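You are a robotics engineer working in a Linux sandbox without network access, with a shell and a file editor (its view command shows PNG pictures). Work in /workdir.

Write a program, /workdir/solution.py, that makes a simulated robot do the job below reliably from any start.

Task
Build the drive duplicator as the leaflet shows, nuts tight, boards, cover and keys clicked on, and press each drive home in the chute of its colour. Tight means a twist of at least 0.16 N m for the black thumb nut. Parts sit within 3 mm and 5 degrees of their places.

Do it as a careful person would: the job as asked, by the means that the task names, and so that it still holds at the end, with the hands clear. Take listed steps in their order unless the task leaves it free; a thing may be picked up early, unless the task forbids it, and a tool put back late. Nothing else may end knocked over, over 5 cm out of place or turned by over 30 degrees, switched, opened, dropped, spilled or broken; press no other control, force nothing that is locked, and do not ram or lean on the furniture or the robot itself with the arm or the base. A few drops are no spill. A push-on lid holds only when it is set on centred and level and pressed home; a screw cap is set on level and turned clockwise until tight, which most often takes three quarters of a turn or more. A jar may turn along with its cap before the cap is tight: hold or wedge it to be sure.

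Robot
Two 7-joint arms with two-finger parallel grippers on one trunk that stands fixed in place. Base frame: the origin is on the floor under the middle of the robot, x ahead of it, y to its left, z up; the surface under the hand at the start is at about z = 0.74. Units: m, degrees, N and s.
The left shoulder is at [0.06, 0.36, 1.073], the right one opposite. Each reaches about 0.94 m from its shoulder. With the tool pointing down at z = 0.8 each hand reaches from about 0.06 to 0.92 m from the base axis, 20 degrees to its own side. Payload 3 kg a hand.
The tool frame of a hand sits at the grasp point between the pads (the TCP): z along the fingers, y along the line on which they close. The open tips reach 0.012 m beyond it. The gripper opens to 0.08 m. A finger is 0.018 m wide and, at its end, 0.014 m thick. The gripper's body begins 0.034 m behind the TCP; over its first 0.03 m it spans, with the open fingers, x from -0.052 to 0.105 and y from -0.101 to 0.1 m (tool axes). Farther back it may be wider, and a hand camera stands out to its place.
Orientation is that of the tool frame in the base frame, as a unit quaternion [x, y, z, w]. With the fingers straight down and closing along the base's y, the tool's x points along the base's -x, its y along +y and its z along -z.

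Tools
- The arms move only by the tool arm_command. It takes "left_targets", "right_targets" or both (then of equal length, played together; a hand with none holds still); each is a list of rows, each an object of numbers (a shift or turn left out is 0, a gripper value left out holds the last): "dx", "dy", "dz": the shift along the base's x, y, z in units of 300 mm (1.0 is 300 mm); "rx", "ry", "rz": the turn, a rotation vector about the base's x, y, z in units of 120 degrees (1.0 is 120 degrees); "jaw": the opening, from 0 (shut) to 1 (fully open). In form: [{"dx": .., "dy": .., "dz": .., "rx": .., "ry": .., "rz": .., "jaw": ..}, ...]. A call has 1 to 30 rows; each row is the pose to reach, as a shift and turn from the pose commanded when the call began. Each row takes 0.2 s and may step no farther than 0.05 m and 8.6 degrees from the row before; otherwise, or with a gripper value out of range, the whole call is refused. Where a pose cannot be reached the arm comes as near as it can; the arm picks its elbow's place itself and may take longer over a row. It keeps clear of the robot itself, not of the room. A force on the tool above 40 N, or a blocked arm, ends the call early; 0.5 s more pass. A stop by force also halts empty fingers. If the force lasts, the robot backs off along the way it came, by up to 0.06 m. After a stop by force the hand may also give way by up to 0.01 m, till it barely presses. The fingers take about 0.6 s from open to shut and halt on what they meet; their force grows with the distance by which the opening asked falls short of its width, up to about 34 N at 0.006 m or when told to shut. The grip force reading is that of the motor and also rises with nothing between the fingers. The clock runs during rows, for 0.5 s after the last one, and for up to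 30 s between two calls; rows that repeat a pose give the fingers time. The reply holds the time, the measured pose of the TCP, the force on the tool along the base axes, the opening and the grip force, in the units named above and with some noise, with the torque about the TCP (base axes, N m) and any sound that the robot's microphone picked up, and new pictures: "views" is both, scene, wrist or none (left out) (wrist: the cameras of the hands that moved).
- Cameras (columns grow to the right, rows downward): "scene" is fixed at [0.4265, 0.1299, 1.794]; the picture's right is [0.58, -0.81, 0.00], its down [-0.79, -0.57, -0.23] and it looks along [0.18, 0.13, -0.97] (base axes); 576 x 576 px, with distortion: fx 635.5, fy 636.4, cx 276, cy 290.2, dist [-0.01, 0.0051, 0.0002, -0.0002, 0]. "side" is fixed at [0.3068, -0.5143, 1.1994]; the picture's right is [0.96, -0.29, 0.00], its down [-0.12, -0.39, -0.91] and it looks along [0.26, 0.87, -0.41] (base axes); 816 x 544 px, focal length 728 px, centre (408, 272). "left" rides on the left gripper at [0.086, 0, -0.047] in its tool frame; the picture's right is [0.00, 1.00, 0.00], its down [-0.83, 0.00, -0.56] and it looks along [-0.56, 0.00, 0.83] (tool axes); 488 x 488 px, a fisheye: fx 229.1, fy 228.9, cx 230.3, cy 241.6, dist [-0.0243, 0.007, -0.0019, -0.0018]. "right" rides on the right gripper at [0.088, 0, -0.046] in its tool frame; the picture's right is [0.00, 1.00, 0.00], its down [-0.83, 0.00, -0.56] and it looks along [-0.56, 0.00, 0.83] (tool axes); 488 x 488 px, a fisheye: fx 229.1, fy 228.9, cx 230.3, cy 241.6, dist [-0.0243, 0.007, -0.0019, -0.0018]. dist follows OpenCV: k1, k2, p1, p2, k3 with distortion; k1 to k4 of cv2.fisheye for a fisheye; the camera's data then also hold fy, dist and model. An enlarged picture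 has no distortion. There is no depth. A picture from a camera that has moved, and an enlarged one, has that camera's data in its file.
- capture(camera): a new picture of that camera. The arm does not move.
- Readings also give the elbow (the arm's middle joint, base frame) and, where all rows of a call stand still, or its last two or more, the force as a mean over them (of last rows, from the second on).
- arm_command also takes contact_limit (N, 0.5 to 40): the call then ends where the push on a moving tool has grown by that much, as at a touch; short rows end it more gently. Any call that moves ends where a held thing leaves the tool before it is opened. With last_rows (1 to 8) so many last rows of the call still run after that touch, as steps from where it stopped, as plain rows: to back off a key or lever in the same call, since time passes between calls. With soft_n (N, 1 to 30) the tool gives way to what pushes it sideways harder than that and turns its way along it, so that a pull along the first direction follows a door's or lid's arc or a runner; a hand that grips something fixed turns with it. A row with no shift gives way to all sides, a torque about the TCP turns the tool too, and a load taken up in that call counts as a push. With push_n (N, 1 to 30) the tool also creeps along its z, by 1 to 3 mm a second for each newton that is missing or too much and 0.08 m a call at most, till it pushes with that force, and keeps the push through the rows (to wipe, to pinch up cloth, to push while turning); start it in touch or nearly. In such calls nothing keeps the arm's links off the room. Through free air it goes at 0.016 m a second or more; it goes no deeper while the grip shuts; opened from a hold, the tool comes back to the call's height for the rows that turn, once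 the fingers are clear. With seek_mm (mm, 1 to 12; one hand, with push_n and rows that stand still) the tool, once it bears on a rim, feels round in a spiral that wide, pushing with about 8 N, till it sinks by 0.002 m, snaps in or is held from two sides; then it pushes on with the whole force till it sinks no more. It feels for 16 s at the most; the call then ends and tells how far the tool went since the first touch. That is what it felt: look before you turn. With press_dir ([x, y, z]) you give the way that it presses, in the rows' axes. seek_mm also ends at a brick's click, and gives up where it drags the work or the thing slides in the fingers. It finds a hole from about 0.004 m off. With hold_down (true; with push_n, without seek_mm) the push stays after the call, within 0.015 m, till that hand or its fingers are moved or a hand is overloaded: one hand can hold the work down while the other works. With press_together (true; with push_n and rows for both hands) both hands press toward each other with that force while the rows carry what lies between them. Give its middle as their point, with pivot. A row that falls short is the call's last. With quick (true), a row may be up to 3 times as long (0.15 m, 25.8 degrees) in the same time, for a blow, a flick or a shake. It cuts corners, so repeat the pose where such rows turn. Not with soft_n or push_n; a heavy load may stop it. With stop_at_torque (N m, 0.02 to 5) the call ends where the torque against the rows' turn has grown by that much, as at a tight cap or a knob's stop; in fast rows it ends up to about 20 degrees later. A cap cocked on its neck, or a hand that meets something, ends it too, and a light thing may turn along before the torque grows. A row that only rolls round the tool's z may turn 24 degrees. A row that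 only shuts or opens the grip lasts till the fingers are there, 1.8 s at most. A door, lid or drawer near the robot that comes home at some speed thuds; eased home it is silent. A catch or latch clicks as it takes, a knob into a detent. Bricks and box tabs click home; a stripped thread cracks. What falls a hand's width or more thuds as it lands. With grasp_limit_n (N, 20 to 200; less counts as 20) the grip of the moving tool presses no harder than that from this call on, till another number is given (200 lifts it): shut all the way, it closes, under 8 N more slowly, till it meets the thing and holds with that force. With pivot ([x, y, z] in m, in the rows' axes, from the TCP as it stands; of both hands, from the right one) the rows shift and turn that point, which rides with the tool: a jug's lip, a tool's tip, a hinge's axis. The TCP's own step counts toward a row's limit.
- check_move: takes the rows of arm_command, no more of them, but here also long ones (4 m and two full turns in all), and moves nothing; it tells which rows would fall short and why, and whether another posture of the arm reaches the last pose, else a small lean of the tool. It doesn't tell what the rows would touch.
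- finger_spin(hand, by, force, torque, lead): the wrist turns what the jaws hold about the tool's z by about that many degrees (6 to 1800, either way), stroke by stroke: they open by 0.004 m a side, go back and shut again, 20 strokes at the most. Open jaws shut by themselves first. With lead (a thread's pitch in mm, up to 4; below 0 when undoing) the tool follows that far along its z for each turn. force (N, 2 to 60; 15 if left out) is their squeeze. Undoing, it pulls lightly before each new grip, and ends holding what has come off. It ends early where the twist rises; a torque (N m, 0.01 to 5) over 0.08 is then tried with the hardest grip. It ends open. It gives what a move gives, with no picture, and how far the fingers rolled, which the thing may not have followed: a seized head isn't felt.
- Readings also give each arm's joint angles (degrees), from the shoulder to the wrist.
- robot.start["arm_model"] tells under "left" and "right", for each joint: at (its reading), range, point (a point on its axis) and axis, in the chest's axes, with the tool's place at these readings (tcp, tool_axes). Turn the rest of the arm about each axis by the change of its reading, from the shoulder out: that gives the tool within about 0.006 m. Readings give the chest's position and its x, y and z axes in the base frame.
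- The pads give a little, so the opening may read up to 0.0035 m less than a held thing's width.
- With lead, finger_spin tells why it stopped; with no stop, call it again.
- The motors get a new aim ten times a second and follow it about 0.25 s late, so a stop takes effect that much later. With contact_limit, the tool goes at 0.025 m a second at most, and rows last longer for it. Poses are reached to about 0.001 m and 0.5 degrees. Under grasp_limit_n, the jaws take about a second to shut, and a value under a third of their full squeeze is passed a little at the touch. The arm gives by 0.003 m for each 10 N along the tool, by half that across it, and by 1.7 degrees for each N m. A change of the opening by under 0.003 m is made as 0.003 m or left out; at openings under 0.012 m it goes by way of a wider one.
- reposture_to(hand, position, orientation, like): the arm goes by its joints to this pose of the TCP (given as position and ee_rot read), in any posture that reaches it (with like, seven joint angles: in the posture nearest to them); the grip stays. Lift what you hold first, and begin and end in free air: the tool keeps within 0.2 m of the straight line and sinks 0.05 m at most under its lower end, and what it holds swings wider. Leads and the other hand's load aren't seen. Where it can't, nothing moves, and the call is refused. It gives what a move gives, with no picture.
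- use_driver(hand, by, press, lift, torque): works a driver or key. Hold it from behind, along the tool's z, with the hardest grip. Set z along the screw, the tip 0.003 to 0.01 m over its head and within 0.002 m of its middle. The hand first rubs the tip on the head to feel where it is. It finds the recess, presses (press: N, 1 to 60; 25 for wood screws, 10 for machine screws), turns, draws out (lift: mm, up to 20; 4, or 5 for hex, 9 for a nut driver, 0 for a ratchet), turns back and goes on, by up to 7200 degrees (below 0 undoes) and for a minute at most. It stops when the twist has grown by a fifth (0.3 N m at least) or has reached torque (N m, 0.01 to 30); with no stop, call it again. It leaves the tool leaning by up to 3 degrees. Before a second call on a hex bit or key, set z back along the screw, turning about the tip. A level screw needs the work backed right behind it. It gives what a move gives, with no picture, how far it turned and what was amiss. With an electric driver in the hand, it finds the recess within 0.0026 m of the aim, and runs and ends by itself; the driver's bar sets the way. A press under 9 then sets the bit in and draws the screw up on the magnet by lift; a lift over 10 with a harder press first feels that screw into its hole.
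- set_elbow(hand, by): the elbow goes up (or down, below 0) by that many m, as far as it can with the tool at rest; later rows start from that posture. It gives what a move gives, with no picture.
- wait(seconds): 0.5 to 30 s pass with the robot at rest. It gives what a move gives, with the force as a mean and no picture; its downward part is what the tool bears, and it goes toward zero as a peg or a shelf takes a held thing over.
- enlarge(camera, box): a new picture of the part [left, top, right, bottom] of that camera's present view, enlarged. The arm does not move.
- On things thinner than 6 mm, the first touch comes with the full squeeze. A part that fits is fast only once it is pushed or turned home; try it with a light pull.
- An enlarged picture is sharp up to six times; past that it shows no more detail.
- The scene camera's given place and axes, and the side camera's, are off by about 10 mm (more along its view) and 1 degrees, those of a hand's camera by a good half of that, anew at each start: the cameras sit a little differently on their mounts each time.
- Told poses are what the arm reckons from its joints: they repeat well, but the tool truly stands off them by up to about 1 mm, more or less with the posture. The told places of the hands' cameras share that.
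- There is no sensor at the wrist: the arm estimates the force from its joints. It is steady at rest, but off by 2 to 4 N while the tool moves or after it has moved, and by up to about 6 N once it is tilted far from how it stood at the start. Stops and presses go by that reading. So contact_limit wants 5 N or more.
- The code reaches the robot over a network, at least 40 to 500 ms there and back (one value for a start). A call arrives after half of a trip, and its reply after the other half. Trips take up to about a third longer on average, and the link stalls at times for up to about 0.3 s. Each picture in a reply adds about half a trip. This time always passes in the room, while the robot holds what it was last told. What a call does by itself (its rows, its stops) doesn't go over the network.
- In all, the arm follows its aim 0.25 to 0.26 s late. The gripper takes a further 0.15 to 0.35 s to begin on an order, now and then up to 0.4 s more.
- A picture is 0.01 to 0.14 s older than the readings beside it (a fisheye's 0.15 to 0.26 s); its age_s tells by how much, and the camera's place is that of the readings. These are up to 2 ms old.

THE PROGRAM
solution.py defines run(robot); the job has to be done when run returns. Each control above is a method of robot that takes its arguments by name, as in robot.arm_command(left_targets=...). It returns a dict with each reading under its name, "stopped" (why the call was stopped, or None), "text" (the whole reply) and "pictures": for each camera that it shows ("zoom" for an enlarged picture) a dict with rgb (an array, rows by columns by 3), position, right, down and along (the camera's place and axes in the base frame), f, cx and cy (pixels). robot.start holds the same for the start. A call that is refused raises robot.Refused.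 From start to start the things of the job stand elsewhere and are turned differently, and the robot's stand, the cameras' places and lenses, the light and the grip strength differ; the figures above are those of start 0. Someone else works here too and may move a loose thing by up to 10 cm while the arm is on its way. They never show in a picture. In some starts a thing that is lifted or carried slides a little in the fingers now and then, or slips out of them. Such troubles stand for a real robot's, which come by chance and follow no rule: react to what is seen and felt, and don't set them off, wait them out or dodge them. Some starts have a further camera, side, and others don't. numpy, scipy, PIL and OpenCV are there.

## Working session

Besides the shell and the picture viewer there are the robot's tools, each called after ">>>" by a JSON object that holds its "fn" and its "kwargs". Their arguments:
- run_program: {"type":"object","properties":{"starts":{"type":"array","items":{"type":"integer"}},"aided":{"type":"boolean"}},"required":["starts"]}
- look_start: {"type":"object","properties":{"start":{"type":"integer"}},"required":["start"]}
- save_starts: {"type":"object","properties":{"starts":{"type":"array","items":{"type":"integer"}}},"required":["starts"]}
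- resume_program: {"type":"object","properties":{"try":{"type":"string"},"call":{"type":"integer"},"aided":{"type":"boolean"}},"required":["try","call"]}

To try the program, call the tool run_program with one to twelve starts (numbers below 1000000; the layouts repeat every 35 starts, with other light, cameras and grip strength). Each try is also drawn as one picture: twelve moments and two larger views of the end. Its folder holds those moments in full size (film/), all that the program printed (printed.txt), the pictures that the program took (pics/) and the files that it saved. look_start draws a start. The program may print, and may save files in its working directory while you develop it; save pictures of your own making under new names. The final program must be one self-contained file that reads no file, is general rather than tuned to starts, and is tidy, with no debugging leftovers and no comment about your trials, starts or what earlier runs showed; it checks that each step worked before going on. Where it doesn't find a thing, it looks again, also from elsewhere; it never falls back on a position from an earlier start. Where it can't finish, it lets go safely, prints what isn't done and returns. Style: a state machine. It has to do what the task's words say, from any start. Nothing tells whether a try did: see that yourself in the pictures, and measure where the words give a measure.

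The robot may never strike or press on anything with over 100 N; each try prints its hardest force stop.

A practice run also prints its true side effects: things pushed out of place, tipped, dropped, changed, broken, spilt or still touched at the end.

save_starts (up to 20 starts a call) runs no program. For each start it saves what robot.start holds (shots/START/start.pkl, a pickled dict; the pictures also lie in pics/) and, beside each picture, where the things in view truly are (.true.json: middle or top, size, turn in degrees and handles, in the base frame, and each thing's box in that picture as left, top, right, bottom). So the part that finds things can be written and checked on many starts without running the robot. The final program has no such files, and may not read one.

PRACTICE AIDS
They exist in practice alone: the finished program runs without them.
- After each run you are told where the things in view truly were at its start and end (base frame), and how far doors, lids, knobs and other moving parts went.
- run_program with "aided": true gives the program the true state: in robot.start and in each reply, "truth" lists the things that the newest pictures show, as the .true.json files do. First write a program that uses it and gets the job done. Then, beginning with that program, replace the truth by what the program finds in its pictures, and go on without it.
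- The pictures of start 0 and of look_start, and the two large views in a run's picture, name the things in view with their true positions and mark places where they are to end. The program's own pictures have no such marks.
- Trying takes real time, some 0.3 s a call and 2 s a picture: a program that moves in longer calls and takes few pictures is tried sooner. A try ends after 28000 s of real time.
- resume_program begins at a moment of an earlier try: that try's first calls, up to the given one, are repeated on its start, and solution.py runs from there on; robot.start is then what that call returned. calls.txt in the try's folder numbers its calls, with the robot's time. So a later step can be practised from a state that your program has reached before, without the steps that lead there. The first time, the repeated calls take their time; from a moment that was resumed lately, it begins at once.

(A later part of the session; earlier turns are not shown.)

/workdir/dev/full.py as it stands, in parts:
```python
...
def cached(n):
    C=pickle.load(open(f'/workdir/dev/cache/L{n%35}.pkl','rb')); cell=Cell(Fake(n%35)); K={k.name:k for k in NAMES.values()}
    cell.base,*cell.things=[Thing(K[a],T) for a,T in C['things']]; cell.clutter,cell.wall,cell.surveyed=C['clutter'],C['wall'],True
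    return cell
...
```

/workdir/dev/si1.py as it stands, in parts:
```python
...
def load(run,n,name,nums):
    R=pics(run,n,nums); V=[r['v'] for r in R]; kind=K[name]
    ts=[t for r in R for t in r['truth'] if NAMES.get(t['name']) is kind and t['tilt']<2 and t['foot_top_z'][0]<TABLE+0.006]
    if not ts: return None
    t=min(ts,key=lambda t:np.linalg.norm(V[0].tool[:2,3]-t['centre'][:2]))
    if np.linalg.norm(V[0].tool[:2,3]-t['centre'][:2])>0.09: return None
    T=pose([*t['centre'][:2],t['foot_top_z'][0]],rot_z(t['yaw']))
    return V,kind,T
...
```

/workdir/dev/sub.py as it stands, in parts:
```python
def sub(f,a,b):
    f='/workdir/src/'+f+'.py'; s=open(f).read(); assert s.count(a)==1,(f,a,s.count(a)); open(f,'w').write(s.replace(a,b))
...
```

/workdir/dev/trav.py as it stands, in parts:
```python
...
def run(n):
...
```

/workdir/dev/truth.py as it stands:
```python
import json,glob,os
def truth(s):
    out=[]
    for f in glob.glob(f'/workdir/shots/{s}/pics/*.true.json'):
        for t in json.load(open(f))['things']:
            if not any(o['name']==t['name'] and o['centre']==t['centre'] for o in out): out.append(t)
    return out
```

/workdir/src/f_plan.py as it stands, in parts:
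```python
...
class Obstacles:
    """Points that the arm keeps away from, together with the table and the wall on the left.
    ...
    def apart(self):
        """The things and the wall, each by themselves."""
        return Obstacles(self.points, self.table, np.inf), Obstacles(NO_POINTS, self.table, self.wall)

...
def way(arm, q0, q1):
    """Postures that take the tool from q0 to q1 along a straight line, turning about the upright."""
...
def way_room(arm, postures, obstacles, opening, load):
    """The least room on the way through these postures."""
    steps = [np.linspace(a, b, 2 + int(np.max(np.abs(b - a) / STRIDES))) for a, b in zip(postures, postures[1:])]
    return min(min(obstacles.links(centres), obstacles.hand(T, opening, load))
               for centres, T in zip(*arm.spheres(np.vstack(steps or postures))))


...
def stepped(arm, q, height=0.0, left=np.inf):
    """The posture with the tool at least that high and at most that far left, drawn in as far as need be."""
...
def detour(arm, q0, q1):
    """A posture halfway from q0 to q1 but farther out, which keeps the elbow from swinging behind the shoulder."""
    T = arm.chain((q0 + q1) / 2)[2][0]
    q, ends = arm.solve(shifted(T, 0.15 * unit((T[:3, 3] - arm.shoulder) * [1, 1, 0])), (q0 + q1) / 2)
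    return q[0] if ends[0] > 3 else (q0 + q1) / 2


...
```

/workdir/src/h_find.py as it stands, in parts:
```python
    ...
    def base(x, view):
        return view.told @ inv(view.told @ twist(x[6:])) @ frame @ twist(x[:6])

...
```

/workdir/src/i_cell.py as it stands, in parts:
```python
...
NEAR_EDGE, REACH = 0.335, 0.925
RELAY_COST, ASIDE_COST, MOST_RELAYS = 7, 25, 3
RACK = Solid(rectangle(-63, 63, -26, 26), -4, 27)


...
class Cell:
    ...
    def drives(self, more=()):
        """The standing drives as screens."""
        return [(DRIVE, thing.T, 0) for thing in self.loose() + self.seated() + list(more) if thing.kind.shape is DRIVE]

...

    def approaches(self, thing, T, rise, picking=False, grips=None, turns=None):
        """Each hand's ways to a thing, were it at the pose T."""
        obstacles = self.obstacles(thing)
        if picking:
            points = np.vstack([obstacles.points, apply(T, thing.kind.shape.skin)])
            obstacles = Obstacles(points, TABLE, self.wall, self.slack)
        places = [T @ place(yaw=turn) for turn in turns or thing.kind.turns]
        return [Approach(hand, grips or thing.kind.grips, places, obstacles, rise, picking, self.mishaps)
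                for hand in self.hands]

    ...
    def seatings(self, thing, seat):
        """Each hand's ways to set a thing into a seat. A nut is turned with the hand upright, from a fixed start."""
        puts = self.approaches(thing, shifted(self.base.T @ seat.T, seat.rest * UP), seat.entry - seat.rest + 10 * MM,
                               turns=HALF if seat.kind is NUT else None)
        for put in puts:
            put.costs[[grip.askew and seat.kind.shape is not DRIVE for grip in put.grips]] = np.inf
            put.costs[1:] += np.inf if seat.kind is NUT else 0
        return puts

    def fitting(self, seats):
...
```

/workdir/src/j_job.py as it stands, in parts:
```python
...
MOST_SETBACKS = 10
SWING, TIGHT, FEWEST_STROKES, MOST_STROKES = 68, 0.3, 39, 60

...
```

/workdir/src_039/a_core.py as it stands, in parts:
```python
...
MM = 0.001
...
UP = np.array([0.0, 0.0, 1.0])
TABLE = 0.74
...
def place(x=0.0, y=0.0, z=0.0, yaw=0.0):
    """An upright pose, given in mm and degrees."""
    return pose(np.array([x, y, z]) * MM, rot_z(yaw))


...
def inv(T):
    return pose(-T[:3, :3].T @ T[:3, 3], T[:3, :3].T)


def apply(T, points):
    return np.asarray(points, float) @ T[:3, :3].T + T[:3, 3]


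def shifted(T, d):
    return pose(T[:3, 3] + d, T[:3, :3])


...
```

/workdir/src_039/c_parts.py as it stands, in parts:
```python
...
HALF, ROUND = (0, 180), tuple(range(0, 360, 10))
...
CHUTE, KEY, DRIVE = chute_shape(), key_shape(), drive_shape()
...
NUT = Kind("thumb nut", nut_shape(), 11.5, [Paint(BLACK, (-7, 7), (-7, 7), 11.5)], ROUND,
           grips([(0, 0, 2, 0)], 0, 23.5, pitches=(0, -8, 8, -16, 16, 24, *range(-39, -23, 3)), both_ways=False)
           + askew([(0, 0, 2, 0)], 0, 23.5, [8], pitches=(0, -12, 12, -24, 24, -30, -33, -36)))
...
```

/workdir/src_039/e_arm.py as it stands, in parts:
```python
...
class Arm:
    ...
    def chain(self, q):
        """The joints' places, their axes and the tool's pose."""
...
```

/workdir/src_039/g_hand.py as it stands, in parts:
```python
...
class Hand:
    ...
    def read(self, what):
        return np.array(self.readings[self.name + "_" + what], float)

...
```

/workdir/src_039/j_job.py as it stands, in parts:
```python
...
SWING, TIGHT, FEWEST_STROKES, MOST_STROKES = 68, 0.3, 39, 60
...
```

```bash
cd /workdir; cat src/f_plan.py; cat dev/trav.py
```

```text
# ---------------------------------------------------------------- what stands where, and how the hand gets past it

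HAND_BOXES = MM * np.array([[(-19, -102, -45), (19, 102, -34)], [(-24, -104, -110), (24, 104, -45)],
                            [(-53, -30, -110), (45, 30, -45)], [(45, -20, -95), (108, 20, -48)]])
HAND_CORNERS = np.array([(x, y, z) for box in HAND_BOXES for x in box[:, 0] for y in box[:, 1] for z in box[:, 2]])
FINGER_BONUS = 3 * MM
LEAST_ROOM, AMPLE_ROOM = 3.2 * MM, 14 * MM
RELEASE, SLACK = 3 * MM, 5 * MM
STRIDES = np.array([2.5, 2.5, 2.5, 2.5, 5, 5, 5])


def box_room(points, low, high):
    d = np.maximum(low - points, points - high)
    return np.linalg.norm(np.maximum(d, 0), axis=-1) + np.minimum(d.max(-1), 0)


def hand_room(points, opening, slack):
    """How far the hand is from these points, given in the tool's frame. The fingers may come nearer than the rest."""
    x, y, z = points.T
    across = np.abs(y) - opening / 2
    thickness = 13.5 * MM + 0.2 * (12 * MM - z)
    d = np.stack([np.abs(x) - 9 * MM, np.maximum(-across, across - thickness),
                  np.maximum(z - 12 * MM, -36 * MM - z)])
    room = np.linalg.norm(np.maximum(d, 0), axis=0) + np.minimum(d.max(0), 0) + FINGER_BONUS
    return min([room.min()] + [box_room(points, *box).min() + slack for box in HAND_BOXES])


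class Thing:
    def __init__(self, kind, T):
        self.kind, self.T, self.seat, self.relays, self.perched = kind, T, None, 0, False


class Obstacles:
    """Points that the arm keeps away from, together with the table and the wall on the left.

    With slack, the hand's body may use up the margin that its model has."""

    def __init__(self, points, table, wall, slack=0.0):
        self.points, self.table, self.wall, self.slack = points, table, wall, slack
        self.tall = points[points[:, 2] > table + 0.06]

    def apart(self):
        """The things and the wall, each by themselves."""
        return Obstacles(self.points, self.table, np.inf), Obstacles(NO_POINTS, self.table, self.wall)

    def near(self, T, reach):
        close = np.abs(self.points[:, :2] - T[:2, 3]).max(1) < reach
        return self.points[close & (self.points[:, 2] > T[2, 3] - reach + 0.1)]

    def hand(self, T, opening, load=None):
        """The room round the hand at the pose T, and round its load (a shape and its pose in the tool's frame)."""
        corners = apply(T, HAND_CORNERS)
        room = min(corners[:, 2].min() - self.table, self.wall - corners[:, 1].max() - SLACK + self.slack)
        points = self.near(T, 0.17)
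        if len(points):
            room = min(room, hand_room(apply(inv(T), points), opening, self.slack))
        if load:
            shape, at = load[0], T @ load[1]
            corners = apply(at, shape.corners)
            room = min(room, corners[:, 2].min() - self.table, self.wall - corners[:, 1].max())
            points = self.near(at, 0.15)
            if len(points):
                room = min(room, box_room(apply(inv(at), points), shape.low, shape.high).min())
        return room

    def links(self, centres):
        room = np.minimum(centres[:, 2] - self.table, self.wall - centres[:, 1])
        if len(self.tall):
            room = np.minimum(room, cdist(centres, self.tall).min(1))
        return (room - LINK_RADII).min() - 10 * MM


def pose_costs(arm, poses, rise):
    """What it costs in reach to go down by rise to each of these poses, and the postures at them."""
    q, low = arm.solve(poses)
    _, high = arm.solve([shifted(T, rise * UP) for T in poses], q)
    ends = np.minimum(low, high)
    return q, np.where(ends > 3, 4 * np.exp(-ends / 8) + (q[:, 4] / 90) ** 2, np.inf)


def room_cost(arm, q, obstacles, opening, rise):
    """What it costs in room to go straight to the posture q from the point that lies the vector rise away."""
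    centres, T = arm.spheres(q)
    room = obstacles.links(centres[0])
    for up in (0, 0.15, 0.4, 0.7, 1):
        room = min(room, obstacles.hand(shifted(T[0], up * rise), opening))
        if room < LEAST_ROOM:
            return np.inf
    return 3 * math.exp((LEAST_ROOM - room) / (2 * MM))


class Approach:
    """How one hand can come down, in each of these grips, on a part that has one of the poses in places.

    The room is worked out only as needed. Tool poses at which something went wrong before cost more."""

    def __init__(self, hand, grips, places, obstacles, rise, picking, mishaps):
        self.hand, self.grips, self.places = hand, grips, places
        self.obstacles, self.rise, self.picking, self.known = obstacles, rise, picking, {}
        poses = np.array([at @ (grip.first if picking else grip.T) for grip in grips for at in places])
        q, costs = pose_costs(hand.arm, poses, rise)
        if picking:
            costs[[apply(at, grip.tips)[:, 2].min() < min(TABLE, at[2, 3]) - 0.5 * MM
                   for grip in grips for at in places]] = np.inf
        for T in mishaps:
            costs += 3 * (np.linalg.norm((poses - T)[:, :2] * (1, 1, 1, 25), axis=(1, 2)) < 0.5)
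        self.postures, self.costs = q.reshape(len(grips), -1, 7), costs.reshape(len(grips), -1)

    def best(self, number):
        """The cost, the part's pose and the posture of the best way to come down in this grip."""
        if number not in self.known:
            grip, best = self.grips[number], (np.inf, None, None)
            opening = grip.opening if self.picking else grip.width + RELEASE
            for i in np.argsort(self.costs[number]):
                cost, q = self.costs[number, i], self.postures[number, i]
                if cost < best[0]:
                    axis = self.places[i][:3, :3] @ grip.axis if self.picking else UP
                    cost += room_cost(self.hand.arm, q, self.obstacles, opening, self.rise * axis)
                    best = min(best, (cost, self.places[i], q), key=lambda way: way[0])
            self.known[number] = best
        return self.known[number]


class Plan:
    """The cheapest grip in which a hand can both pick a thing up and put it down."""

    def __init__(self, thing, pick, put, bar=np.inf):
        self.thing, self.hand, self.rise, self.cost = thing, pick.hand, put.rise, np.inf
        own = np.array([grip.cost for grip in pick.grips])
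        bounds = own + pick.costs.min(1) + put.costs.min(1)
        for i in np.argsort(bounds):
            if bounds[i] < min(bar, self.cost) and pick.best(i)[0] < np.inf:
                cost = own[i] + pick.best(i)[0] + put.best(i)[0]
                if cost < self.cost:
                    self.cost, self.grip = cost, pick.grips[i]
                    (_, self.start, self.first), (_, self.goal, self.last) = pick.best(i), put.best(i)


def cheapest(thing, picks, puts, bar=np.inf):
    """The best of the hands' plans that costs less than bar, or None."""
    best = None
    for pick, put in zip(picks, puts):
        plan = Plan(thing, pick, put, bar)
        if plan.cost < bar:
            best, bar = plan, plan.cost
    return best


def way(arm, q0, q1):
    """Postures that take the tool from q0 to q1 along a straight line, turning about the upright."""
    share = np.linspace(0, 1, 13)[:, None]
    along = arm.chain(q0 + share * (q1 - q0))[2]
    yaw = np.unwrap([yaw_of(T[:3, :3] @ DOWN) for T in along], period=360)
    A, B = (pose(along[i, :3, 3], rot_z(-yaw[i]) @ along[i, :3, :3]) for i in (0, -1))
    lean = math.degrees(math.acos(min(1.0, -max(A[2, 2], B[2, 2]))))
    n = math.ceil(max(np.linalg.norm(B[:3, 3] - A[:3, 3]) / 0.3, abs(yaw[-1] - yaw[0]) * lean / 3500,
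                      np.abs(q1 - q0)[:6].max() / 70, 0.1))
    share = np.arange(1, n + 1) / n
    poses = [blend(A, B, s) for s in share]
    for T, s in zip(poses, share):
        T[:3, :3] = rot_z(yaw[0] + s * (yaw[-1] - yaw[0])) @ T[:3, :3]
    even = q0 + share[:, None] * (q1 - q0)
    q, ends = arm.solve(poses, even)
    good = (ends > 2) & (np.abs(q - even).max(1) < 50)
    good[-1] = False
    return np.where(good[:, None], q, even)


def way_room(arm, postures, obstacles, opening, load):
    """The least room on the way through these postures."""
    steps = [np.linspace(a, b, 2 + int(np.max(np.abs(b - a) / STRIDES))) for a, b in zip(postures, postures[1:])]
    return min(min(obstacles.links(centres), obstacles.hand(T, opening, load))
               for centres, T in zip(*arm.spheres(np.vstack(steps or postures))))


def headroom(arm, q, obstacles, opening, load, most=0.2):
    """How far the tool has to rise from the posture q to have ample room, or else the most; and the posture there."""
    rises, T, rooms = np.arange(0, most + MM, 10 * MM), arm.chain(q)[2][0], []
    postures, ends = arm.solve([shifted(T, rise * UP) for rise in rises], q)
    postures[0], ends[0] = q, np.inf
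    for posture, end in zip(postures, ends):
        rooms.append(way_room(arm, [posture], obstacles.apart()[0], opening, load) if end > 2 else -np.inf)
        if rooms[-1] > AMPLE_ROOM:
            break
    return rises[np.argmax(rooms)], postures[np.argmax(rooms)]


def stepped(arm, q, height=0.0, left=np.inf):
    """The posture with the tool at least that high and at most that far left, drawn in as far as need be."""
    T = arm.chain(q)[2][0]
    shift = np.array([0, min(0, left - T[1, 3]), max(0, height - T[2, 3])])
    if np.linalg.norm(shift) < 15 * MM:
        return q
    inward = unit((arm.shoulder - T[:3, 3]) * [1, 1, 0])
    there, ends = arm.solve([shifted(T, shift + d * inward) for d in np.arange(8) * 0.02], q)
    return there[np.argmax(ends > 3)] if np.any(ends > 3) else q


def detour(arm, q0, q1):
    """A posture halfway from q0 to q1 but farther out, which keeps the elbow from swinging behind the shoulder."""
    T = arm.chain((q0 + q1) / 2)[2][0]
    q, ends = arm.solve(shifted(T, 0.15 * unit((T[:3, 3] - arm.shoulder) * [1, 1, 0])), (q0 + q1) / 2)
    return q[0] if ends[0] > 3 else (q0 + q1) / 2


def route(arm, q0, q1, obstacles, opening, load):
    """The postures by which the tool gets from q0 to q1 as low and as straight as is safe, or None.

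    If need be, it draws away from the wall before it turns, or goes round farther out."""
    def rooms(postures):
        return np.array([way_room(arm, postures, some, opening, load) for some in obstacles.apart()])

    tightest = np.minimum(rooms([q0]), rooms([q1]))
    enough, least = np.minimum(25 * MM, 0.8 * tightest), np.minimum(tightest, (AMPLE_ROOM, 0)) - (8 * MM, 3 * MM)
    best, most = None, 0
    for direct, off_wall in ((True, 0), (True, 0.2), (False, 0), (False, 0.2)):
        for height in (0, 0.09, 0.13, 0.17, 0.21, 0.26, 0.31, 0.36):
            ends = [stepped(arm, q, obstacles.table + height) for q in (q0, q1)]
            first, last = (stepped(arm, q, left=obstacles.wall - off_wall) for q in ends)
            if off_wall and first is ends[0] and last is ends[1]:
                break
            stops = [ends[0], first] + ([] if direct else [detour(arm, first, last)]) + [last, ends[1]]
            postures = [q for a, b in zip(stops, stops[1:]) if a is not b for q in way(arm, a, b)]
            postures = [ends[0]] * (ends[0] is not q0) + postures + [q1] * (ends[1] is not q1)
            room = rooms([q0] + postures)
            if np.all(room >= enough):
                return postures
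            if min(room - least) > most:
                best, most = postures, min(room - least)
    return best
exec(open('/workdir/dev/full.py').read().split("if __name__")[0])
LOG=[]
def setq(h,q):
    T=h.arm.chain(q)[2][0]; h.readings[h.name+'_joint angles']=list(q); h.readings[h.name+'_position']=T[:3,3]; h.readings[h.name+'_ee_rot']=Rotation.from_matrix(T[:3,:3]).as_quat(); h.aim=T
def swing(h,q,splits=2):
    ob=h.cell.obstacles(h.thing).apart()
    S=np.linspace(h.posture,q,2+int(np.abs(q-h.posture).max()/1.0))
    LOG.append(('swing',*[min(way_room(h.arm,[p],o,h.width,h.load) for p in S) for o in ob],h.cell.tag)); setq(h,q)
def move(h,*goals,**o):
    for g in goals:
        if np.ndim(g):
            if 'contact_limit' in o and h.cell.tag!='work': LOG.append(('creep',h.aim[2,3]-g[2,3],h.cell.tag))
            q,e=h.arm.solve([g],h.posture); setq(h,q[0])
        else: h.readings[h.name+'_grip_width']=min(g,OPEN)
Hand.swing,Hand.move=swing,move
def run(n):
    cell=cached(n); out=[]; LOG.clear(); cpu=0
    for h in cell.hands: h.cell=cell; setq(h,h.arm.solve(pose(PARKS[h.name],DOWN))[0][0])
    for step in LEAFLET:
        seats=list(step)
        while seats:
            plan,seat=cell.plan(seats)
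            if not plan: out.append('FAIL:'+seats[0].name); s=seats.pop(0); c=[t for t in cell.things if t.kind is s.kind and not t.seat]; c[0].T,c[0].seat=cell.base.T@s.T,s; continue
            th,h,g=plan.thing,plan.hand,plan.grip; t0=time.process_time()
            if plan.cost>9 or not seat: out.append('%s%s:%.0f'%('' if seat else '~',th.kind.name.replace(' ','_'),plan.cost))
            try:
                cell.tag='to '+th.kind.name; cell.get_clear(h,g.opening); h.move(g.opening); cell.go_over(h,shifted(plan.start@g.first,HOVER*UP),plan.first)
                cell.tag='work'; h.move(plan.start@g.first,g.width); h.thing,h.grip,h.hold=th,g,inv(g.T); h.lift(HOVER)
                cell.tag='with '+th.kind.name; cell.go_over(h,shifted(plan.goal@inv(h.hold),plan.rise*UP),plan.last)
            except Trouble as e: out.append('TROUBLE %s: %s'%(cell.tag,e)); setq(h,plan.last)
            cpu+=time.process_time()-t0
            cell.tag='work'; h.move(plan.goal@g.T,g.width+4*MM); h.thing=None; h.lift(HOVER+4*MM)
            if seat:
                T=cell.base.T@seat.T; th.T,th.seat=min((T@place(yaw=u) for u in seat.kind.turns),key=lambda T:angle_between(T,plan.goal)),seat; seats.remove(seat)
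            else: th.T,th.relays=plan.goal,th.relays+1
    sw=[l for l in LOG if l[0]=='swing']; a=min(sw,key=lambda l:l[1]); b=min(sw,key=lambda l:l[2])
    print(n,' '.join(out),'| swings',len(sw),'things %.0f (%s) wall %.0f'%(a[1]*1e3,a[3],b[2]*1e3),'creeps',[(round(l[1]*1e3),l[2]) for l in LOG if l[0]=='creep'],'cpu %.0f'%cpu,flush=True)
for n in sys.argv[1:]:
    if os.path.exists(f'/workdir/dev/cache/L{n}.pkl'): run(int(n))
```

```bash
cd /workdir; cat src/c_parts.py | sed -n 1,347p | grep -n -i -E "NUT|CHUTE|DRIVE" | head -70; cat dev/full.py | head -80
```

```text
54:def chute_shape():
78:def nut_shape():
115:def drive_shape():
247:def chute_lie(chute, colour):
248:    """A chute on its side, with its mouth toward x. It is tilted back by an end wall, one finger in the mouth."""
249:    lie = Lie(chute, 90, 90, 87, 45, 4, [Paint(colour, x, 17.5, (8, 44)) for x in ((-50, -20), (20, 50))])
262:CHUTE_GRIPS = (grips([(x, 0, 36, abs(x) / 15) for x in (0, -25, 25)], 0, 35, both_ways=False)
269:DRIVE_GRIPS = (grips([(0, 0, 126, 0), (0, 0, 132, 2), (-25, 0, 126, 5), (25, 0, 126, 5)], 0, 26,
280:CHUTE, KEY, DRIVE = chute_shape(), key_shape(), drive_shape()
281:TEAL_CHUTE, ORANGE_CHUTE = (
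282:    Kind(name + " chute", CHUTE, 51, [Paint(colour, (-50, 50), y, 51.3) for y in (-15.6, 15.6)], HALF, CHUTE_GRIPS)
287:NUT = Kind("thumb nut", nut_shape(), 11.5, [Paint(BLACK, (-7, 7), (-7, 7), 11.5)], ROUND,
311:TEAL_DRIVE, ORANGE_DRIVE = (
312:    Kind(name + " drive", DRIVE, 146, [Paint(colour, x, (-6, 6), 147) for x in ((-35, -5), (5, 35))],
313:         holds=DRIVE_GRIPS, presses=presses(0, 0, 147, [0, 45, 90, 135]))
315:# The faces of a nut look alike. That it is overturned is only found out on its stud.
316:OVERTURNED_NUT = Lie(NUT, 0, 0, 76, 5.7, 23.5, NUT.paints)
317:NUT_ON_RIM = Lie(NUT, 0, 90, 54, 5.7, 23.5, [Paint(BLACK, -11.7, (-3, 3), (3, 8))])
323:        chute_lie(TEAL_CHUTE, TEAL), chute_lie(ORANGE_CHUTE, ORANGE), NUT_ON_RIM]
339:    [Seat(TEAL_CHUTE, "", 0, ROWS["A"], PLATE, 15, 0), Seat(ORANGE_CHUTE, "", 0, ROWS["B"], PLATE, 15, 0)],
341:    [Seat(NUT, side, x, y, PLATE + 15.6, 13.5, 6.4) for side, (x, y) in zip(HANDS, STUDS)],
346:    [Seat(kind, "", 0, y, PLATE + 8.5, 44, 6) for kind, y in zip((TEAL_DRIVE, ORANGE_DRIVE), ROWS.values())],
exec(open('/workdir/dev/sv2.py').read())
def survey_of(run,n):
    S=stations_of(run,n); cell=Cell(Fake(n%35)); cell.face=lambda *a:None; tt=true_things(n)
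    cell.base=[t for t in tt if t.kind is BASE][0]; cell.gather(S); msg=[]
    for t in tt:
        c=[e for e in cell.things if e.kind is t.kind]
        if t.kind is BASE: continue
        if not c: msg.append('MISSED '+t.kind.name); continue
        e=min(c,key=lambda e:np.linalg.norm(e.T[:3,3]-t.T[:3,3]))
        if e.kind.shape is DRIVE and angle_between(e.T,t.T)>90: e.T=e.T@place(yaw=180)
        if not alike(t.kind,e.T,t.T,7*MM,4): msg.append('OFF %s %s %.0f'%(t.kind.name,((e.T-t.T)[:3,3]*1e3).round(),yaw_of(e.T)-yaw_of(t.T)))
    if cell.missing(): msg.append('missing %s'%[k.name for k in cell.missing()])
    clouds=[stereo(s.wholes,cell.things+[cell.base]) for s in S]
    cell.clutter=np.vstack([columns(clouds,cell.things+[cell.base])]+[apply(t.T,RACK.skin()) for t in cell.things if t.kind.shape is DRIVE])
    cell.wall,cell.surveyed=left_edge([v for s in S for v in s.wholes])+0.028,True
    pickle.dump(dict(things=[(t.kind.name,t.T) for t in [cell.base]+cell.things],clutter=cell.clutter,wall=cell.wall),open(f'/workdir/dev/cache/L{n%35}.pkl','wb'))
    if msg: print('   ',n,msg,flush=True)
    return cell
def cached(n):
    C=pickle.load(open(f'/workdir/dev/cache/L{n%35}.pkl','rb')); cell=Cell(Fake(n%35)); K={k.name:k for k in NAMES.values()}
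    cell.base,*cell.things=[Thing(K[a],T) for a,T in C['things']]; cell.clutter,cell.wall,cell.surveyed=C['clutter'],C['wall'],True
    return cell
if __name__=='__main__':
    mode=sys.argv[1]; ns=list(map(int,sys.argv[2:])); RUN={n:r for r,n in SURVEYS}
    for n in ns:
        if mode=='s': t0=time.time(); survey_of(RUN[n],n); print(n,'surveyed %.0fs'%(time.time()-t0),flush=True)
        else: make=cached; go(n,mode=='v')
```

```bash
cd /workdir; cat src/g_hand.py
```

```text
# ---------------------------------------------------------------- one hand with its camera

def finger_shape():
    """One finger, standing on its side: x away from the other finger, y along the tool's z."""
    s = Shape()
    s.solids.append(Solid([(0, -45), (27, -45), (14, 12), (0, 12)], -10.5, 10.5))
    return s.done()


def palm_shape():
    s = Shape()
    s.solids.append(Solid(rectangle(-20, 20, -102, 102), -110, -34))
    return s.done()


def pads_shape():
    """The edges of the black pads that the camera sees when the fingers are open."""
    s, front = Shape(0.7), (1, 0, 0)
    s.solids = PALM.solids
    for side in (-1, 1):
        s.edge((8.8, side * 49, -3.5), (8.8, side * 49, 8), front, front)
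        s.edge((8.8, side * 41, 9.3), (8.8, side * 48, 9.3), front, front)
        s.edge((7.5, side * 48.8, -5), (-7, side * 48.8, -5), -UP, -UP)
        s.edge((-8.8, side * 41, -5.25), (-8.8, side * 47.5, -5.25), -UP, -UP)
    return s.done()


GIVE = 0.4 * MM
TOUCH = 7.0
FINGER, PALM = finger_shape(), palm_shape()
PADS = pads_shape()
FINGER_AXES = np.array([[0.0, 0, 1], [1, 0, 0], [0, 1, 0]])


class Trouble(Exception):
    """A step did not go as it should."""


class Hand:
    def __init__(self, robot, name, readings):
        self.robot, self.name, self.readings = robot, name, readings
        self.arm = Arm(name, robot.start)
        self.lens = View(robot.start["pictures"][name])
        self.mount = inv(self.pose) @ self.lens.told
        self.fix, self.grey, self.levels = np.eye(4), PLATE_TONES, [TABLE]
        self.aim, self.jaw = self.pose, OPEN
        self.thing, self.grip, self.hold, self.clicks = None, None, None, 0

    def read(self, what):
        return np.array(self.readings[self.name + "_" + what], float)

    @property
    def pose(self):
        return pose(self.read("position"), Rotation.from_quat(self.read("ee_rot")).as_matrix())

    @property
    def posture(self):
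        return self.read("joint angles")

    @property
    def width(self):
        return float(self.read("grip_width"))

    @property
    def load(self):
        return (self.thing.kind.shape, self.hold) if self.thing else None

    def call(self, control, **arguments):
        try:
            reply = getattr(self.robot, control)(**arguments)
        except self.robot.Refused as refusal:
            raise Trouble(f"{control} was refused: {refusal}")
        self.readings.update(reply)
        self.clicks += len(re.findall(r"heard:.*(snap|click)", reply["text"]))
        return reply

    def move(self, *goals, step=30 * MM, turn=7.0, rest=0, **options):
        """Goes straight through these poses; a number among them is an opening. Gives why it stopped short, or None."""
        path = [(self.aim, self.jaw)]
        for goal in goals:
            start, jaw = path[-1]
            if np.ndim(goal):
                length = np.linalg.norm(goal[:3, 3] - start[:3, 3])
                n = math.ceil(max(length / step, angle_between(start, goal) / turn, 0.1))
                path += [(blend(start, goal, (i + 1) / n), jaw) for i in range(n)]
            else:
                path.append((start, float(np.clip(goal, 0, OPEN))))
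        path = path[1:] + path[-1:] * rest
        for first in range(0, len(path), 30):
            rows = []
            for T, self.jaw in path[first:first + 30]:
                numbers = np.r_[(T[:3, 3] - self.aim[:3, 3]) / 0.3, np.degrees(rotvec(T @ inv(self.aim))) / 120,
                                self.jaw / OPEN]
                rows.append(dict(zip(("dx", "dy", "dz", "rx", "ry", "rz", "jaw"), numbers.tolist())))
            stopped = self.call("arm_command", **{self.name + "_targets": rows}, **options)["stopped"]
            self.aim = self.pose if stopped or "push_n" in options else T
            if stopped:
                return stopped
        return None

    def lift(self, by, **options):
        return self.move(shifted(self.aim, by * UP), **options)

    def descend(self, T, axis=UP):
        """Goes level to above the pose T, and gently down to it along axis. Gives why it stopped short, or None."""
        above = shifted(T, max(0.0, self.aim[2, 3] - T[2, 3]) * axis / axis[2])
        return self.move(above) or self.move(T, step=4 * MM, contact_limit=TOUCH)

    def push(self, force):
        """Presses down harder and harder, until a click or this force, and eases off again.

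        The arm gives outward under the load, so its aim is led inward as it goes down."""
        start, idle, depth = self.aim, self.read("ft_force")[2], 0.0
        down = 0.28 * unit((self.arm.shoulder - start[:3, 3]) * [1, 1, 0]) - UP
        while not self.clicks and depth < 35 * MM:
            missing = force - (self.read("ft_force")[2] - np.clip(idle, -3, 3))
            depth += np.clip(missing, 1, 12) * GIVE
            if self.move(shifted(start, depth * down), step=2 * MM, rest=2) or missing < 1:
                break
        self.move(pose(self.pose[:3, 3], start[:3, :3]), step=4 * MM, rest=1)

    def feel(self):
        """Bears lightly on the part and feels round for the way in. The closing touch takes the push off."""
        self.move(rest=2, push_n=10, press_dir=[0, 0, -1], seek_mm=4)
        self.lift(-8 * MM, step=2 * MM, contact_limit=5)

    def twist(self, end, stroke, loose, torque):
        """Grips, turns clockwise by stroke to the pose end, and opens. Gives whether this torque ended the turn."""
        self.move(end @ place(yaw=-stroke), 0, turn=17)
        stopped = self.move(end, turn=12, stop_at_torque=torque)
        self.move(loose, rest=1)
        return "torque" in (stopped or "")

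    def swing(self, q, splits=2):
        """Goes by the joints to the posture q, if need be in stages. Gives why it stopped short, or None."""
        T = self.arm.chain(q)[2][0]
        try:
            stopped = self.call("reposture_to", hand=self.name, position=T[:3, 3].tolist(), like=list(map(float, q)),
                                orientation=Rotation.from_matrix(T[:3, :3]).as_quat().tolist())["stopped"]
        except Trouble:
            if not splits:
                raise
            return self.swing((self.posture + q) / 2, splits - 1) or self.swing(q, splits - 1)
        self.aim = self.pose
        return stopped

    def settle(self):
        self.call("wait", seconds=0.5)

    def view(self, picture):
        view = View(picture)
        view.T, view.tool, view.grey = view.told @ self.fix, view.told @ inv(self.mount), self.grey
        view.screens = [(PALM, view.tool, MM)] + [
            (FINGER, view.tool @ place(yaw=yaw) @ pose((0, self.width / 2, 0), FINGER_AXES), 0.7 * MM) for yaw in HALF]
        self.aim = view.tool
        return view

    def capture(self):
        return self.view(self.call("capture", camera=self.name)["pictures"][self.name])

    def enlarge(self, middle, half):
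        half = int(np.clip(half, 41, 170))
        x, y = np.clip(middle, half, self.lens.size - half).astype(int).tolist()
        return self.view(self.call("enlarge", camera=self.name, box=[x - half, y - half, x + half, y + half])
                         ["pictures"]["zoom"])

    def look(self, points, margin=6 * MM, widest=200):
        """Enlarged pictures that together show these points, none over widest pixels of the camera's own."""
        self.lens.T = self.pose @ self.mount @ self.fix
        uv = self.lens.project(points)
        edge = margin * self.lens.f[0] / np.linalg.norm(points - self.lens.T[:3, 3], axis=1).min()
        span = np.ptp(uv, axis=0) + 1
        tile = ((uv - uv.min(0)) / span * np.ceil(span / widest)).astype(int) @ [1, 100]
        return [self.enlarge((part.min(0) + part.max(0)) / 2, np.ptp(part, axis=0).max() / 2 + edge)
                for part in (uv[tile == number] for number in np.unique(tile)) if len(part) > len(uv) / 30]
```

```bash
cd /workdir; cat > /tmp/ed.py <<'E'
exec(open('/workdir/dev/sub.py').read())
sub('i_cell','''    def approaches(self, thing, T, rise, picking=False, grips=None, turns=None):
        """Each hand's ways to a thing, were it at the pose T."""
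        obstacles = self.obstacles(thing)
        if picking:
            points = np.vstack([obstacles.points, apply(T, thing.kind.shape.skin)])
            obstacles = Obstacles(points, TABLE, self.wall, self.slack)
''','''    def approaches(self, thing, T, rise, picking=False, grips=None, turns=None, more=()):
        """Each hand's ways to a thing, were it at the pose T, that also keep clear of some more points."""
        points = [self.obstacles(thing).points, *more] + [apply(T, thing.kind.shape.skin)] * picking
        obstacles = Obstacles(np.vstack(points), TABLE, self.wall, self.slack)
''')
sub('i_cell','''        """Each hand's ways to set a thing into a seat. A nut is turned with the hand upright, from a fixed start."""
        puts = self.approaches(thing, shifted(self.base.T @ seat.T, seat.rest * UP), seat.entry - seat.rest + 10 * MM,
                               turns=HALF if seat.kind is NUT else None)
''','''        """Each hand's ways to set a thing into a seat.

        A nut is turned with the hand upright, from a fixed start, and the hand must swing clear of the drives."""
        T, nut = shifted(self.base.T @ seat.T, seat.rest * UP), seat.kind is NUT
        swept = [apply(T @ place(yaw=turn) @ inv(T) @ at, shape.skin) for shape, at, _ in self.drives()
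                 for turn in np.linspace(-SWING / 2, SWING / 2, 6) if nut and not self.slack]
        puts = self.approaches(thing, T, seat.entry - seat.rest + 10 * MM, turns=HALF if nut else None, more=swept)
''')
sub('i_cell',"put.costs[1:] += np.inf if seat.kind is NUT else 0","put.costs[1:] += np.inf if nut else 0")
sub('i_cell',"RELAY_COST, ASIDE_COST, MOST_RELAYS = 7, 25, 3\n","RELAY_COST, ASIDE_COST, MOST_RELAYS = 7, 25, 3\nSWING = 68\n")
sub('j_job',"SWING, TIGHT, FEWEST_STROKES, MOST_STROKES = 68, 0.3, 39, 60","TIGHT, FEWEST_STROKES, MOST_STROKES = 0.3, 39, 60")
E
python3 /tmp/ed.py; awk 'length>120{print FILENAME": "FNR}' src/*.py; cat dev/sv2.py | head -30; cat /tmp/trav.txt | cut -c1-200 | tail -n +11; sed -n 285,292p src/c_parts.py
```

```text
exec(open('/workdir/dev/feas2.py').read().split("if __name__")[0])
import hashlib,os
class St: pass
SURVEYS=[(22,n) for n in (9,10,11,12,13,14,15)]+[(23,n) for n in (17,20,22,23,27)]+[(26,n) for n in (16,18,19,21,24,25,26)]+[(28,n) for n in range(28,35)]+[(32,n) for n in (35,37,38,39,40,42,43)]
def hands_of(run,n):
    f=f'/workdir/runs/{run:03d}_start{n}/cell01.pkl'
    if os.path.exists(f): return pickle.load(open(f,'rb'))['hands']
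    st=Fake(n).start
    return pickle.load(open('/workdir/dev/cache/%s.pkl'%hashlib.md5(repr(np.round(np.r_[st['left_position'],st['right_position'],st['pictures']['scene']['position']],3).tolist()).encode()).hexdigest()[:10],'rb'))['hands']
def rec(f):
    r=pickle.load(open(f,'rb'))
    if r['pic']['rgb'].ndim<3: r['pic']['rgb']=cv2.imdecode(r['pic']['rgb'],1)
    r['v']=View(r['pic']); r['v'].T=r['v'].told@r['fix']; r['v'].tool=r['tool']; r['v'].screens=[(PALM if a else FINGER,T,g) for a,T,g in r['screens']]
    return r
def pics(run,n,nums,H=None):
    H=H or hands_of(run,n); out=[]
    for k in nums:
        r=rec(glob.glob(f'/workdir/runs/{run:03d}_start{n}/p{k:03d}_*.pkl')[0]); fix,grey=H[r['cam']=='right']
        r['v'].T=r['v'].told@fix; r['v'].grey=grey; out.append(r)
    return out
def stations_of(run,n):
    R=pics(run,n,range(72)); out=[]
    for k in range(0,72,12):
        s=St(); s.wholes=[R[k+i]['v'] for i in (0,10,11)]; s.zooms=[r['v'] for r in R[k+1:k+10]]; out.append(s)
    return out
def true_things(n): return [Thing(NAMES[t['name']],pose([*t['centre'][:2],t['foot_top_z'][0]],rot_z(t['yaw']))) for t in truth(n%35) if t['name'] in NAMES]
def cell_of(run,n,k):
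    D=f'/workdir/runs/{run:03d}_start{n}/'; C=pickle.load(open(D+'cell%02d.pkl'%k,'rb')); C1=pickle.load(open(D+'cell01.pkl','rb'))
    cell=Cell(Fake(n%35)); K={k.name:k for k in NAMES.values()}; th=[]
    for name,T,seat,relays,perched in C['things']:
             grips([(0, 0, 6.5, 0)], 90, 20, 1.0, both_ways=False) + grips([(0, 0, 6.5, 0)], 0, 64, both_ways=False)
             + askew([(0, 0, 6.5, 0)], 90, 20, [8], (20, 35, 50)))
NUT = Kind("thumb nut", nut_shape(), 11.5, [Paint(BLACK, (-7, 7), (-7, 7), 11.5)], ROUND,
           grips([(0, 0, 2, 0)], 0, 23.5, pitches=(0, -8, 8, -16, 16, 24, *range(-39, -23, 3)), both_ways=False)
           + askew([(0, 0, 2, 0)], 0, 23.5, [8], pitches=(0, -12, 12, -24, 24, -30, -33, -36)))
SWITCH = Kind("switch board", switch_shape(), 7.2,
              [Paint(GREEN, (-55, 55), y, 7.8) for y in (-12, 12)] + [Paint(BLACK, (-48, -20), (-3, 3), 14)],
              holds=grips([(26, 0, 14.8, 0)], 90, 52.6, 2.0) + grips([(14, 0, 14.8, 0)], 90, 28.6, 2.0)
```

```bash
cd /workdir; kill 27136; sed -n 1,12p dev/feas2.py | cut -c1-200; (timeout 560 python3 dev/trav.py 5 20 0 1 2 3 4 6 7 8 9 10 11 12 13 14 15 > /tmp/trav1.txt 2>&1 &) ; timeout 560 python3 dev/trav.py 16 17 18 19 21 22 23 24 25 26 27 28 29 30 31 32 33 34 > /tmp/trav2.txt 2>&1; cat /tmp/trav1.txt /tmp/trav2.txt | cut -c1-220
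```

```text
exec(open('/workdir/dev/ld.py').read())
exec(open('/workdir/dev/truth.py').read())
import time
NAMES={'duplicator base':BASE,'orange drive chute':ORANGE_CHUTE,'teal drive chute':TEAL_CHUTE,'clamp bar':CLAMP,'connector board':CONNECTOR,'target drive':ORANGE_DRIVE,'source drive':TEAL_DRIVE,'black
class Fake:
    class Refused(Exception): pass
    def __init__(s,n): s.start=pickle.load(open(f'/workdir/shots/{n}/start.pkl','rb'))
def make(n):
    cell=Cell(Fake(n))
    th=[Thing(NAMES[t['name']],pose([*t['centre'][:2],t['foot_top_z'][0]],rot_z(t['yaw']))) for t in truth(n) if t['name'] in NAMES]
    cell.base=[t for t in th if t.kind is BASE][0]; cell.things=[t for t in th if t.kind is not BASE]
    cell.surveyed=True
5 ~orange_drive:0 ~clamp_bar:10 ~teal_drive:0 ~thumb_nut:8 | swings 130 things 14 (with yellow key) wall 19 creeps [] cpu 17
20 ~thumb_nut:8 ~orange_drive:1 ~teal_drive:2 ~thumb_nut:12 ~display:19 | swings 112 things 15 (with yellow key) wall 12 creeps [] cpu 18
0 ~connector_board:28 ~orange_drive:0 ~teal_drive:0 ~thumb_nut:8 ~switch_board:16 | swings 110 things 14 (with red key) wall 7 creeps [] cpu 19
2 ~cover:15 teal_drive:25 | swings 93 things 15 (with yellow key) wall 8 creeps [] cpu 13
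3 ~clamp_bar:11 ~display:10 ~cover:15 | swings 108 things 14 (with teal chute) wall 9 creeps [] cpu 19
4 ~orange_drive:1 cover:9 ~teal_drive:15 | swings 126 things 13 (with white key) wall 16 creeps [] cpu 18
7 ~switch_board:37 | swings 98 things 15 (with display) wall 6 creeps [] cpu 14
8 ~clamp_bar:11 teal_drive:24 | swings 84 things 15 (with red key) wall 8 creeps [] cpu 11
9 ~switch_board:11 | swings 104 things 13 (with display) wall 20 creeps [] cpu 12
16 ~thumb_nut:24 | swings 78 things 14 (with teal chute) wall 13 creeps [(10, 'to thumb nut')] cpu 12
17 ~orange_drive:1 ~teal_drive:3 ~thumb_nut:28 ~cover:15 | swings 116 things 15 (with yellow key) wall 13 creeps [] cpu 15
18  | swings 74 things 13 (with cover) wall 35 creeps [] cpu 10
19 ~thumb_nut:8 ~thumb_nut:9 | swings 106 things 14 (with thumb nut) wall 20 creeps [] cpu 16
21 ~cover:15 TROUBLE with teal drive: no clear way was found for the left arm | swings 94 things 14 (with teal chute) wall 14 creeps [] cpu 15
22  | swings 82 things 12 (with yellow key) wall 14 creeps [] cpu 14
23 ~clamp_bar:11 ~cover:27 | swings 86 things 14 (with red key) wall 18 creeps [] cpu 10
24 ~thumb_nut:8 ~thumb_nut:8 ~switch_board:16 | swings 78 things 13 (with red key) wall 3 creeps [] cpu 12
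25 ~orange_drive:1 cover:10 | swings 99 things 15 (with red key) wall 8 creeps [] cpu 12
26 ~orange_drive:1 cover:10 | swings 101 things 14 (to connector board) wall 20 creeps [] cpu 12
```

```bash
cd /workdir; pkill -f trav.py; (timeout 900 python3 dev/trav.py 10 11 12 13 14 15 27 28 29 30 31 32 33 34 > /tmp/trav1.txt 2>&1 &) ; cat > /tmp/t21.py <<'E'
import sys
n=int(sys.argv[1]); sys.argv=sys.argv[:1]
exec(open('/workdir/dev/trav.py').read())
_route=route
def route(arm,q0,q1,obstacles,opening,load):
    r=_route(arm,q0,q1,obstacles,opening,load)
    if r is None: pickle.dump((arm.side,q0,q1,obstacles.points,obstacles.wall,opening,None if not load else load[1]),open('/tmp/route.pkl','wb')); print('saved')
    return r
run(n)
E
python3 /tmp/t21.py 21; cat src/e_arm.py
```

```text
saved
21 ~cover:15 TROUBLE with teal drive: no clear way was found for the left arm | swings 94 things 14 (with teal chute) wall 14 creeps [] cpu 15
# ---------------------------------------------------------------- the arm's joints and links

class Arm:
    """One arm's kinematics. Its methods take and give many postures (rows of seven angles in degrees) at once."""

    def __init__(self, hand, start):
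        model = start["arm_model"][hand]
        chest = pose(start["chest position"], np.array(start["chest axes"]).T)
        self.side = 1 if hand == "left" else -1
        self.zero = np.array(model["at"], float)
        self.low, self.high = np.array(model["range"], float).T
        self.axis = unit(np.array(model["axis"]) @ chest[:3, :3].T)
        self.point = apply(chest, model["point"])
        u, _, vt = np.linalg.svd(np.array(model["tool_axes"]).T)
        self.tool = chest @ pose(model["tcp"], u @ vt)
        self.shoulder = self.point[0]

    def chain(self, q):
        """The joints' places, their axes and the tool's pose."""
        turn = np.radians(np.atleast_2d(q) - self.zero)
        R, p = np.tile(np.eye(3), (len(turn), 1, 1)), np.zeros((len(turn), 3))
        places, axes = [], []
        for axis, point, angle in zip(self.axis, self.point, turn.T[:, :, None, None]):
            places.append(R @ point + p)
            axes.append(R @ axis)
            K = np.cross(np.eye(3), axis)
            R = R @ (np.eye(3) + np.sin(angle) * K + (1 - np.cos(angle)) * (K @ K))
            p = places[-1] - R @ point
        T = np.tile(np.eye(4), (len(turn), 1, 1))
        T[:, :3, :3], T[:, :3, 3] = R, p
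        return np.stack(places, 1), np.stack(axes, 1), T @ self.tool

    def solve(self, poses, seed=None):
        """Postures with the elbow up that reach these poses, and by how many degrees they stay off the joints' ends."""
        poses = np.asarray(poses).reshape(-1, 4, 4)
        if seed is None:
            out = poses[:, :3, 3] - 0.21 * poses[:, :3, 2] - self.shoulder
            bearing = np.degrees(np.arctan2(out[:, 1], out[:, 0]))
            across = poses[:, :3, 1] - poses[:, :3, 2] * (poses[:, 2, 1] / (poses[:, 2, 2] - 1))[:, None]
            yaw = np.degrees(np.arctan2(-across[:, 0], across[:, 1]))
            q = np.tile([0.0, 10, 0, 110, 0, 60, 0], (len(poses), 1))
            q[:, 0], q[:, 6] = -self.side * bearing, wrap(self.side * (yaw - bearing) + 45) - 45
        else:
            q = np.array(np.broadcast_to(seed, (len(poses), 7)), float)
        for _ in range(20):
            places, axes, T = self.chain(q)
            turn = Rotation.from_matrix(poses[:, :3, :3] @ T[:, :3, :3].transpose(0, 2, 1)).as_rotvec()
            miss = np.hstack([poses[:, :3, 3] - T[:, :3, 3], 0.3 * turn])
            if np.abs(miss).max() < 0.02 * MM:
                break
            J = np.concatenate([np.cross(axes, T[:, None, :3, 3] - places), 0.3 * axes], 2)
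            inverse = J @ np.linalg.inv(J.transpose(0, 2, 1) @ J + 5e-5 * np.eye(6))
            step = (inverse @ miss[:, :, None])[:, :, 0]
            idle = unit(np.eye(7)[2] - (inverse @ J[:, 2, :, None])[:, :, 0])
            slope = np.sum(idle * SPRINGS * (np.radians(q) + step), 1) / (np.sum(idle ** 2 * SPRINGS, 1) + 0.2)
            step -= idle * slope[:, None]
            q += np.degrees(step / np.maximum(1, 2.5 * np.abs(step).max(1, keepdims=True)))
            q[:, 3] = np.maximum(q[:, 3], STRETCHED)
        ends = np.minimum(q - self.low, self.high - q)
        ends[:, 3] = np.minimum(ends[:, 3], q[:, 3] - STRETCHED)
        return q, np.where(np.abs(miss).max(1) < 0.5 * MM, ends.min(1), -1.0)

    def spheres(self, q):
        """Centres of the spheres that hold the links from the elbow to the flange; LINK_RADII has their radii."""
        places, axes, T = self.chain(q)
        elbow, wrist, pin = places[:, 3], places[:, 5], axes[:, 3]
        along, bulge = -self.side * axes[:, 4], -self.side * axes[:, 5]
        z = T[:, :3, 2]
        flange = T[:, :3, 3] - 0.207 * z
        return np.stack([elbow + 0.05 * pin, elbow - 0.05 * pin, wrist - 0.3 * along, wrist - 0.22 * along,
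                         wrist - 0.17 * along + 0.05 * bulge, wrist - 0.11 * along + 0.085 * bulge,
                         wrist - 0.06 * along + 0.09 * bulge, wrist + 0.075 * bulge, wrist,
                         flange - 0.035 * z, flange + 0.02 * z, flange + 0.07 * z], 1), T


STRETCHED = 28.0
SPRINGS = np.array([0, 0, 1, 0, 0.15, 0, 0])
LINK_RADII = np.array([60, 60, 65, 65, 50, 40, 42, 60, 60, 52, 52, 52]) * MM
```

```bash
cd /workdir; cat > /tmp/t21b.py <<'E'
import sys
exec(open('/workdir/dev/full.py').read().split("if __name__")[0])
np.set_printoptions(precision=3,suppress=True,linewidth=170)
side,q0,q1,pts,wall,opening,hold=pickle.load(open('/tmp/route.pkl','rb'))
cell=cached(21); arm=cell.hands[0].arm; obstacles=Obstacles(pts,TABLE,wall); load=(DRIVE,hold)
print(q0.round(),q1.round(),wall); print(arm.chain(q0)[2][0],arm.chain(q1)[2][0],sep='\n')
def rooms(postures): return np.array([way_room(arm, postures, some, opening, load) for some in obstacles.apart()])
print(rooms([q0]),rooms([q1]))
for direct, off_wall in ((True, 0), (True, 0.2), (False, 0), (False, 0.2)):
    for height in (0, 0.17, 0.21, 0.26, 0.31, 0.36):
        ends = [stepped(arm, q, obstacles.table + height) for q in (q0, q1)]
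        first, last = (stepped(arm, q, left=obstacles.wall - off_wall) for q in ends)
        stops = [ends[0], first] + ([] if direct else [detour(arm, first, last)]) + [last, ends[1]]
        postures = [q for a, b in zip(stops, stops[1:]) if a is not b for q in way(arm, a, b)]
        postures = [ends[0]] * (ends[0] is not q0) + postures + [q1] * (ends[1] is not q1)
        P=[q0]+postures
        print(direct,off_wall,height,(rooms(P)*1e3).round(),[tuple((rooms([a,b])*1e3).round().astype(int).tolist()) for a,b in zip(P,P[1:])])
E
python3 /tmp/t21b.py
```

```text
[ 19.  66.   5.  41.  36.  60. -80.] [ 30.   8.  -5. 143.  46. -14. -32.] 0.5980000000000001
[[-0.063  0.997  0.055  0.826]
 [ 0.764  0.083 -0.64  -0.031]
 [-0.642  0.002 -0.767  0.943]
 [ 0.     0.     0.     1.   ]]
[[-0.757  0.156  0.635  0.604]
 [ 0.12   0.988 -0.101  0.213]
 [-0.643 -0.    -0.766  0.969]
 [ 0.     0.     0.     1.   ]]
[0.028 0.057] [0.018 0.082]
True 0 0 [-13.  57.] [(18, 57), (-13, 65)]
True 0 0.17 [-13.  57.] [(18, 57), (-13, 65)]
True 0 0.21 [-13.  57.] [(18, 57), (-13, 65)]
True 0 0.26 [-0. 57.] [(28, 57), (41, 114), (0, 114), (18, 82)]
True 0 0.31 [-11.  57.] [(28, 57), (32, 164), (5, 130), (-11, 82)]
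True 0 0.36 [-13.  57.] [(28, 57), (61, 173), (52, 127), (-13, 82)]
True 0.2 0 [-13.  57.] [(18, 57), (-13, 65)]
True 0.2 0.17 [-13.  57.] [(18, 57), (-13, 65)]
True 0.2 0.21 [-13.  57.] [(18, 57), (-13, 65)]
True 0.2 0.26 [-0. 57.] [(28, 57), (41, 114), (0, 114), (18, 82)]
True 0.2 0.31 [-11.  57.] [(28, 57), (32, 164), (5, 130), (-11, 82)]
True 0.2 0.36 [-13.  57.] [(28, 57), (61, 173), (52, 127), (-13, 82)]
False 0 0 [-13.  57.] [(28, 57), (-13, 66)]
False 0 0.17 [-13.  57.] [(28, 57), (-13, 66)]
False 0 0.21 [-13.  57.] [(28, 57), (-13, 66)]
False 0 0.26 [-8. 57.] [(28, 57), (77, 114), (58, 153), (-8, 114), (18, 82)]
False 0 0.31 [-11.  57.] [(28, 57), (66, 153), (18, 130), (-11, 82)]
False 0 0.36 [-13.  57.] [(28, 57), (211, 174), (53, 127), (-13, 82)]
False 0.2 0 [-13.  57.] [(28, 57), (-13, 66)]
False 0.2 0.17 [-13.  57.] [(28, 57), (-13, 66)]
False 0.2 0.21 [-13.  57.] [(28, 57), (-13, 66)]
False 0.2 0.26 [-8. 57.] [(28, 57), (77, 114), (58, 153), (-8, 114), (18, 82)]
False 0.2 0.31 [-11.  57.] [(28, 57), (66, 153), (18, 130), (-11, 82)]
False 0.2 0.36 [-13.  57.] [(28, 57), (211, 174), (53, 127), (-13, 82)]
```

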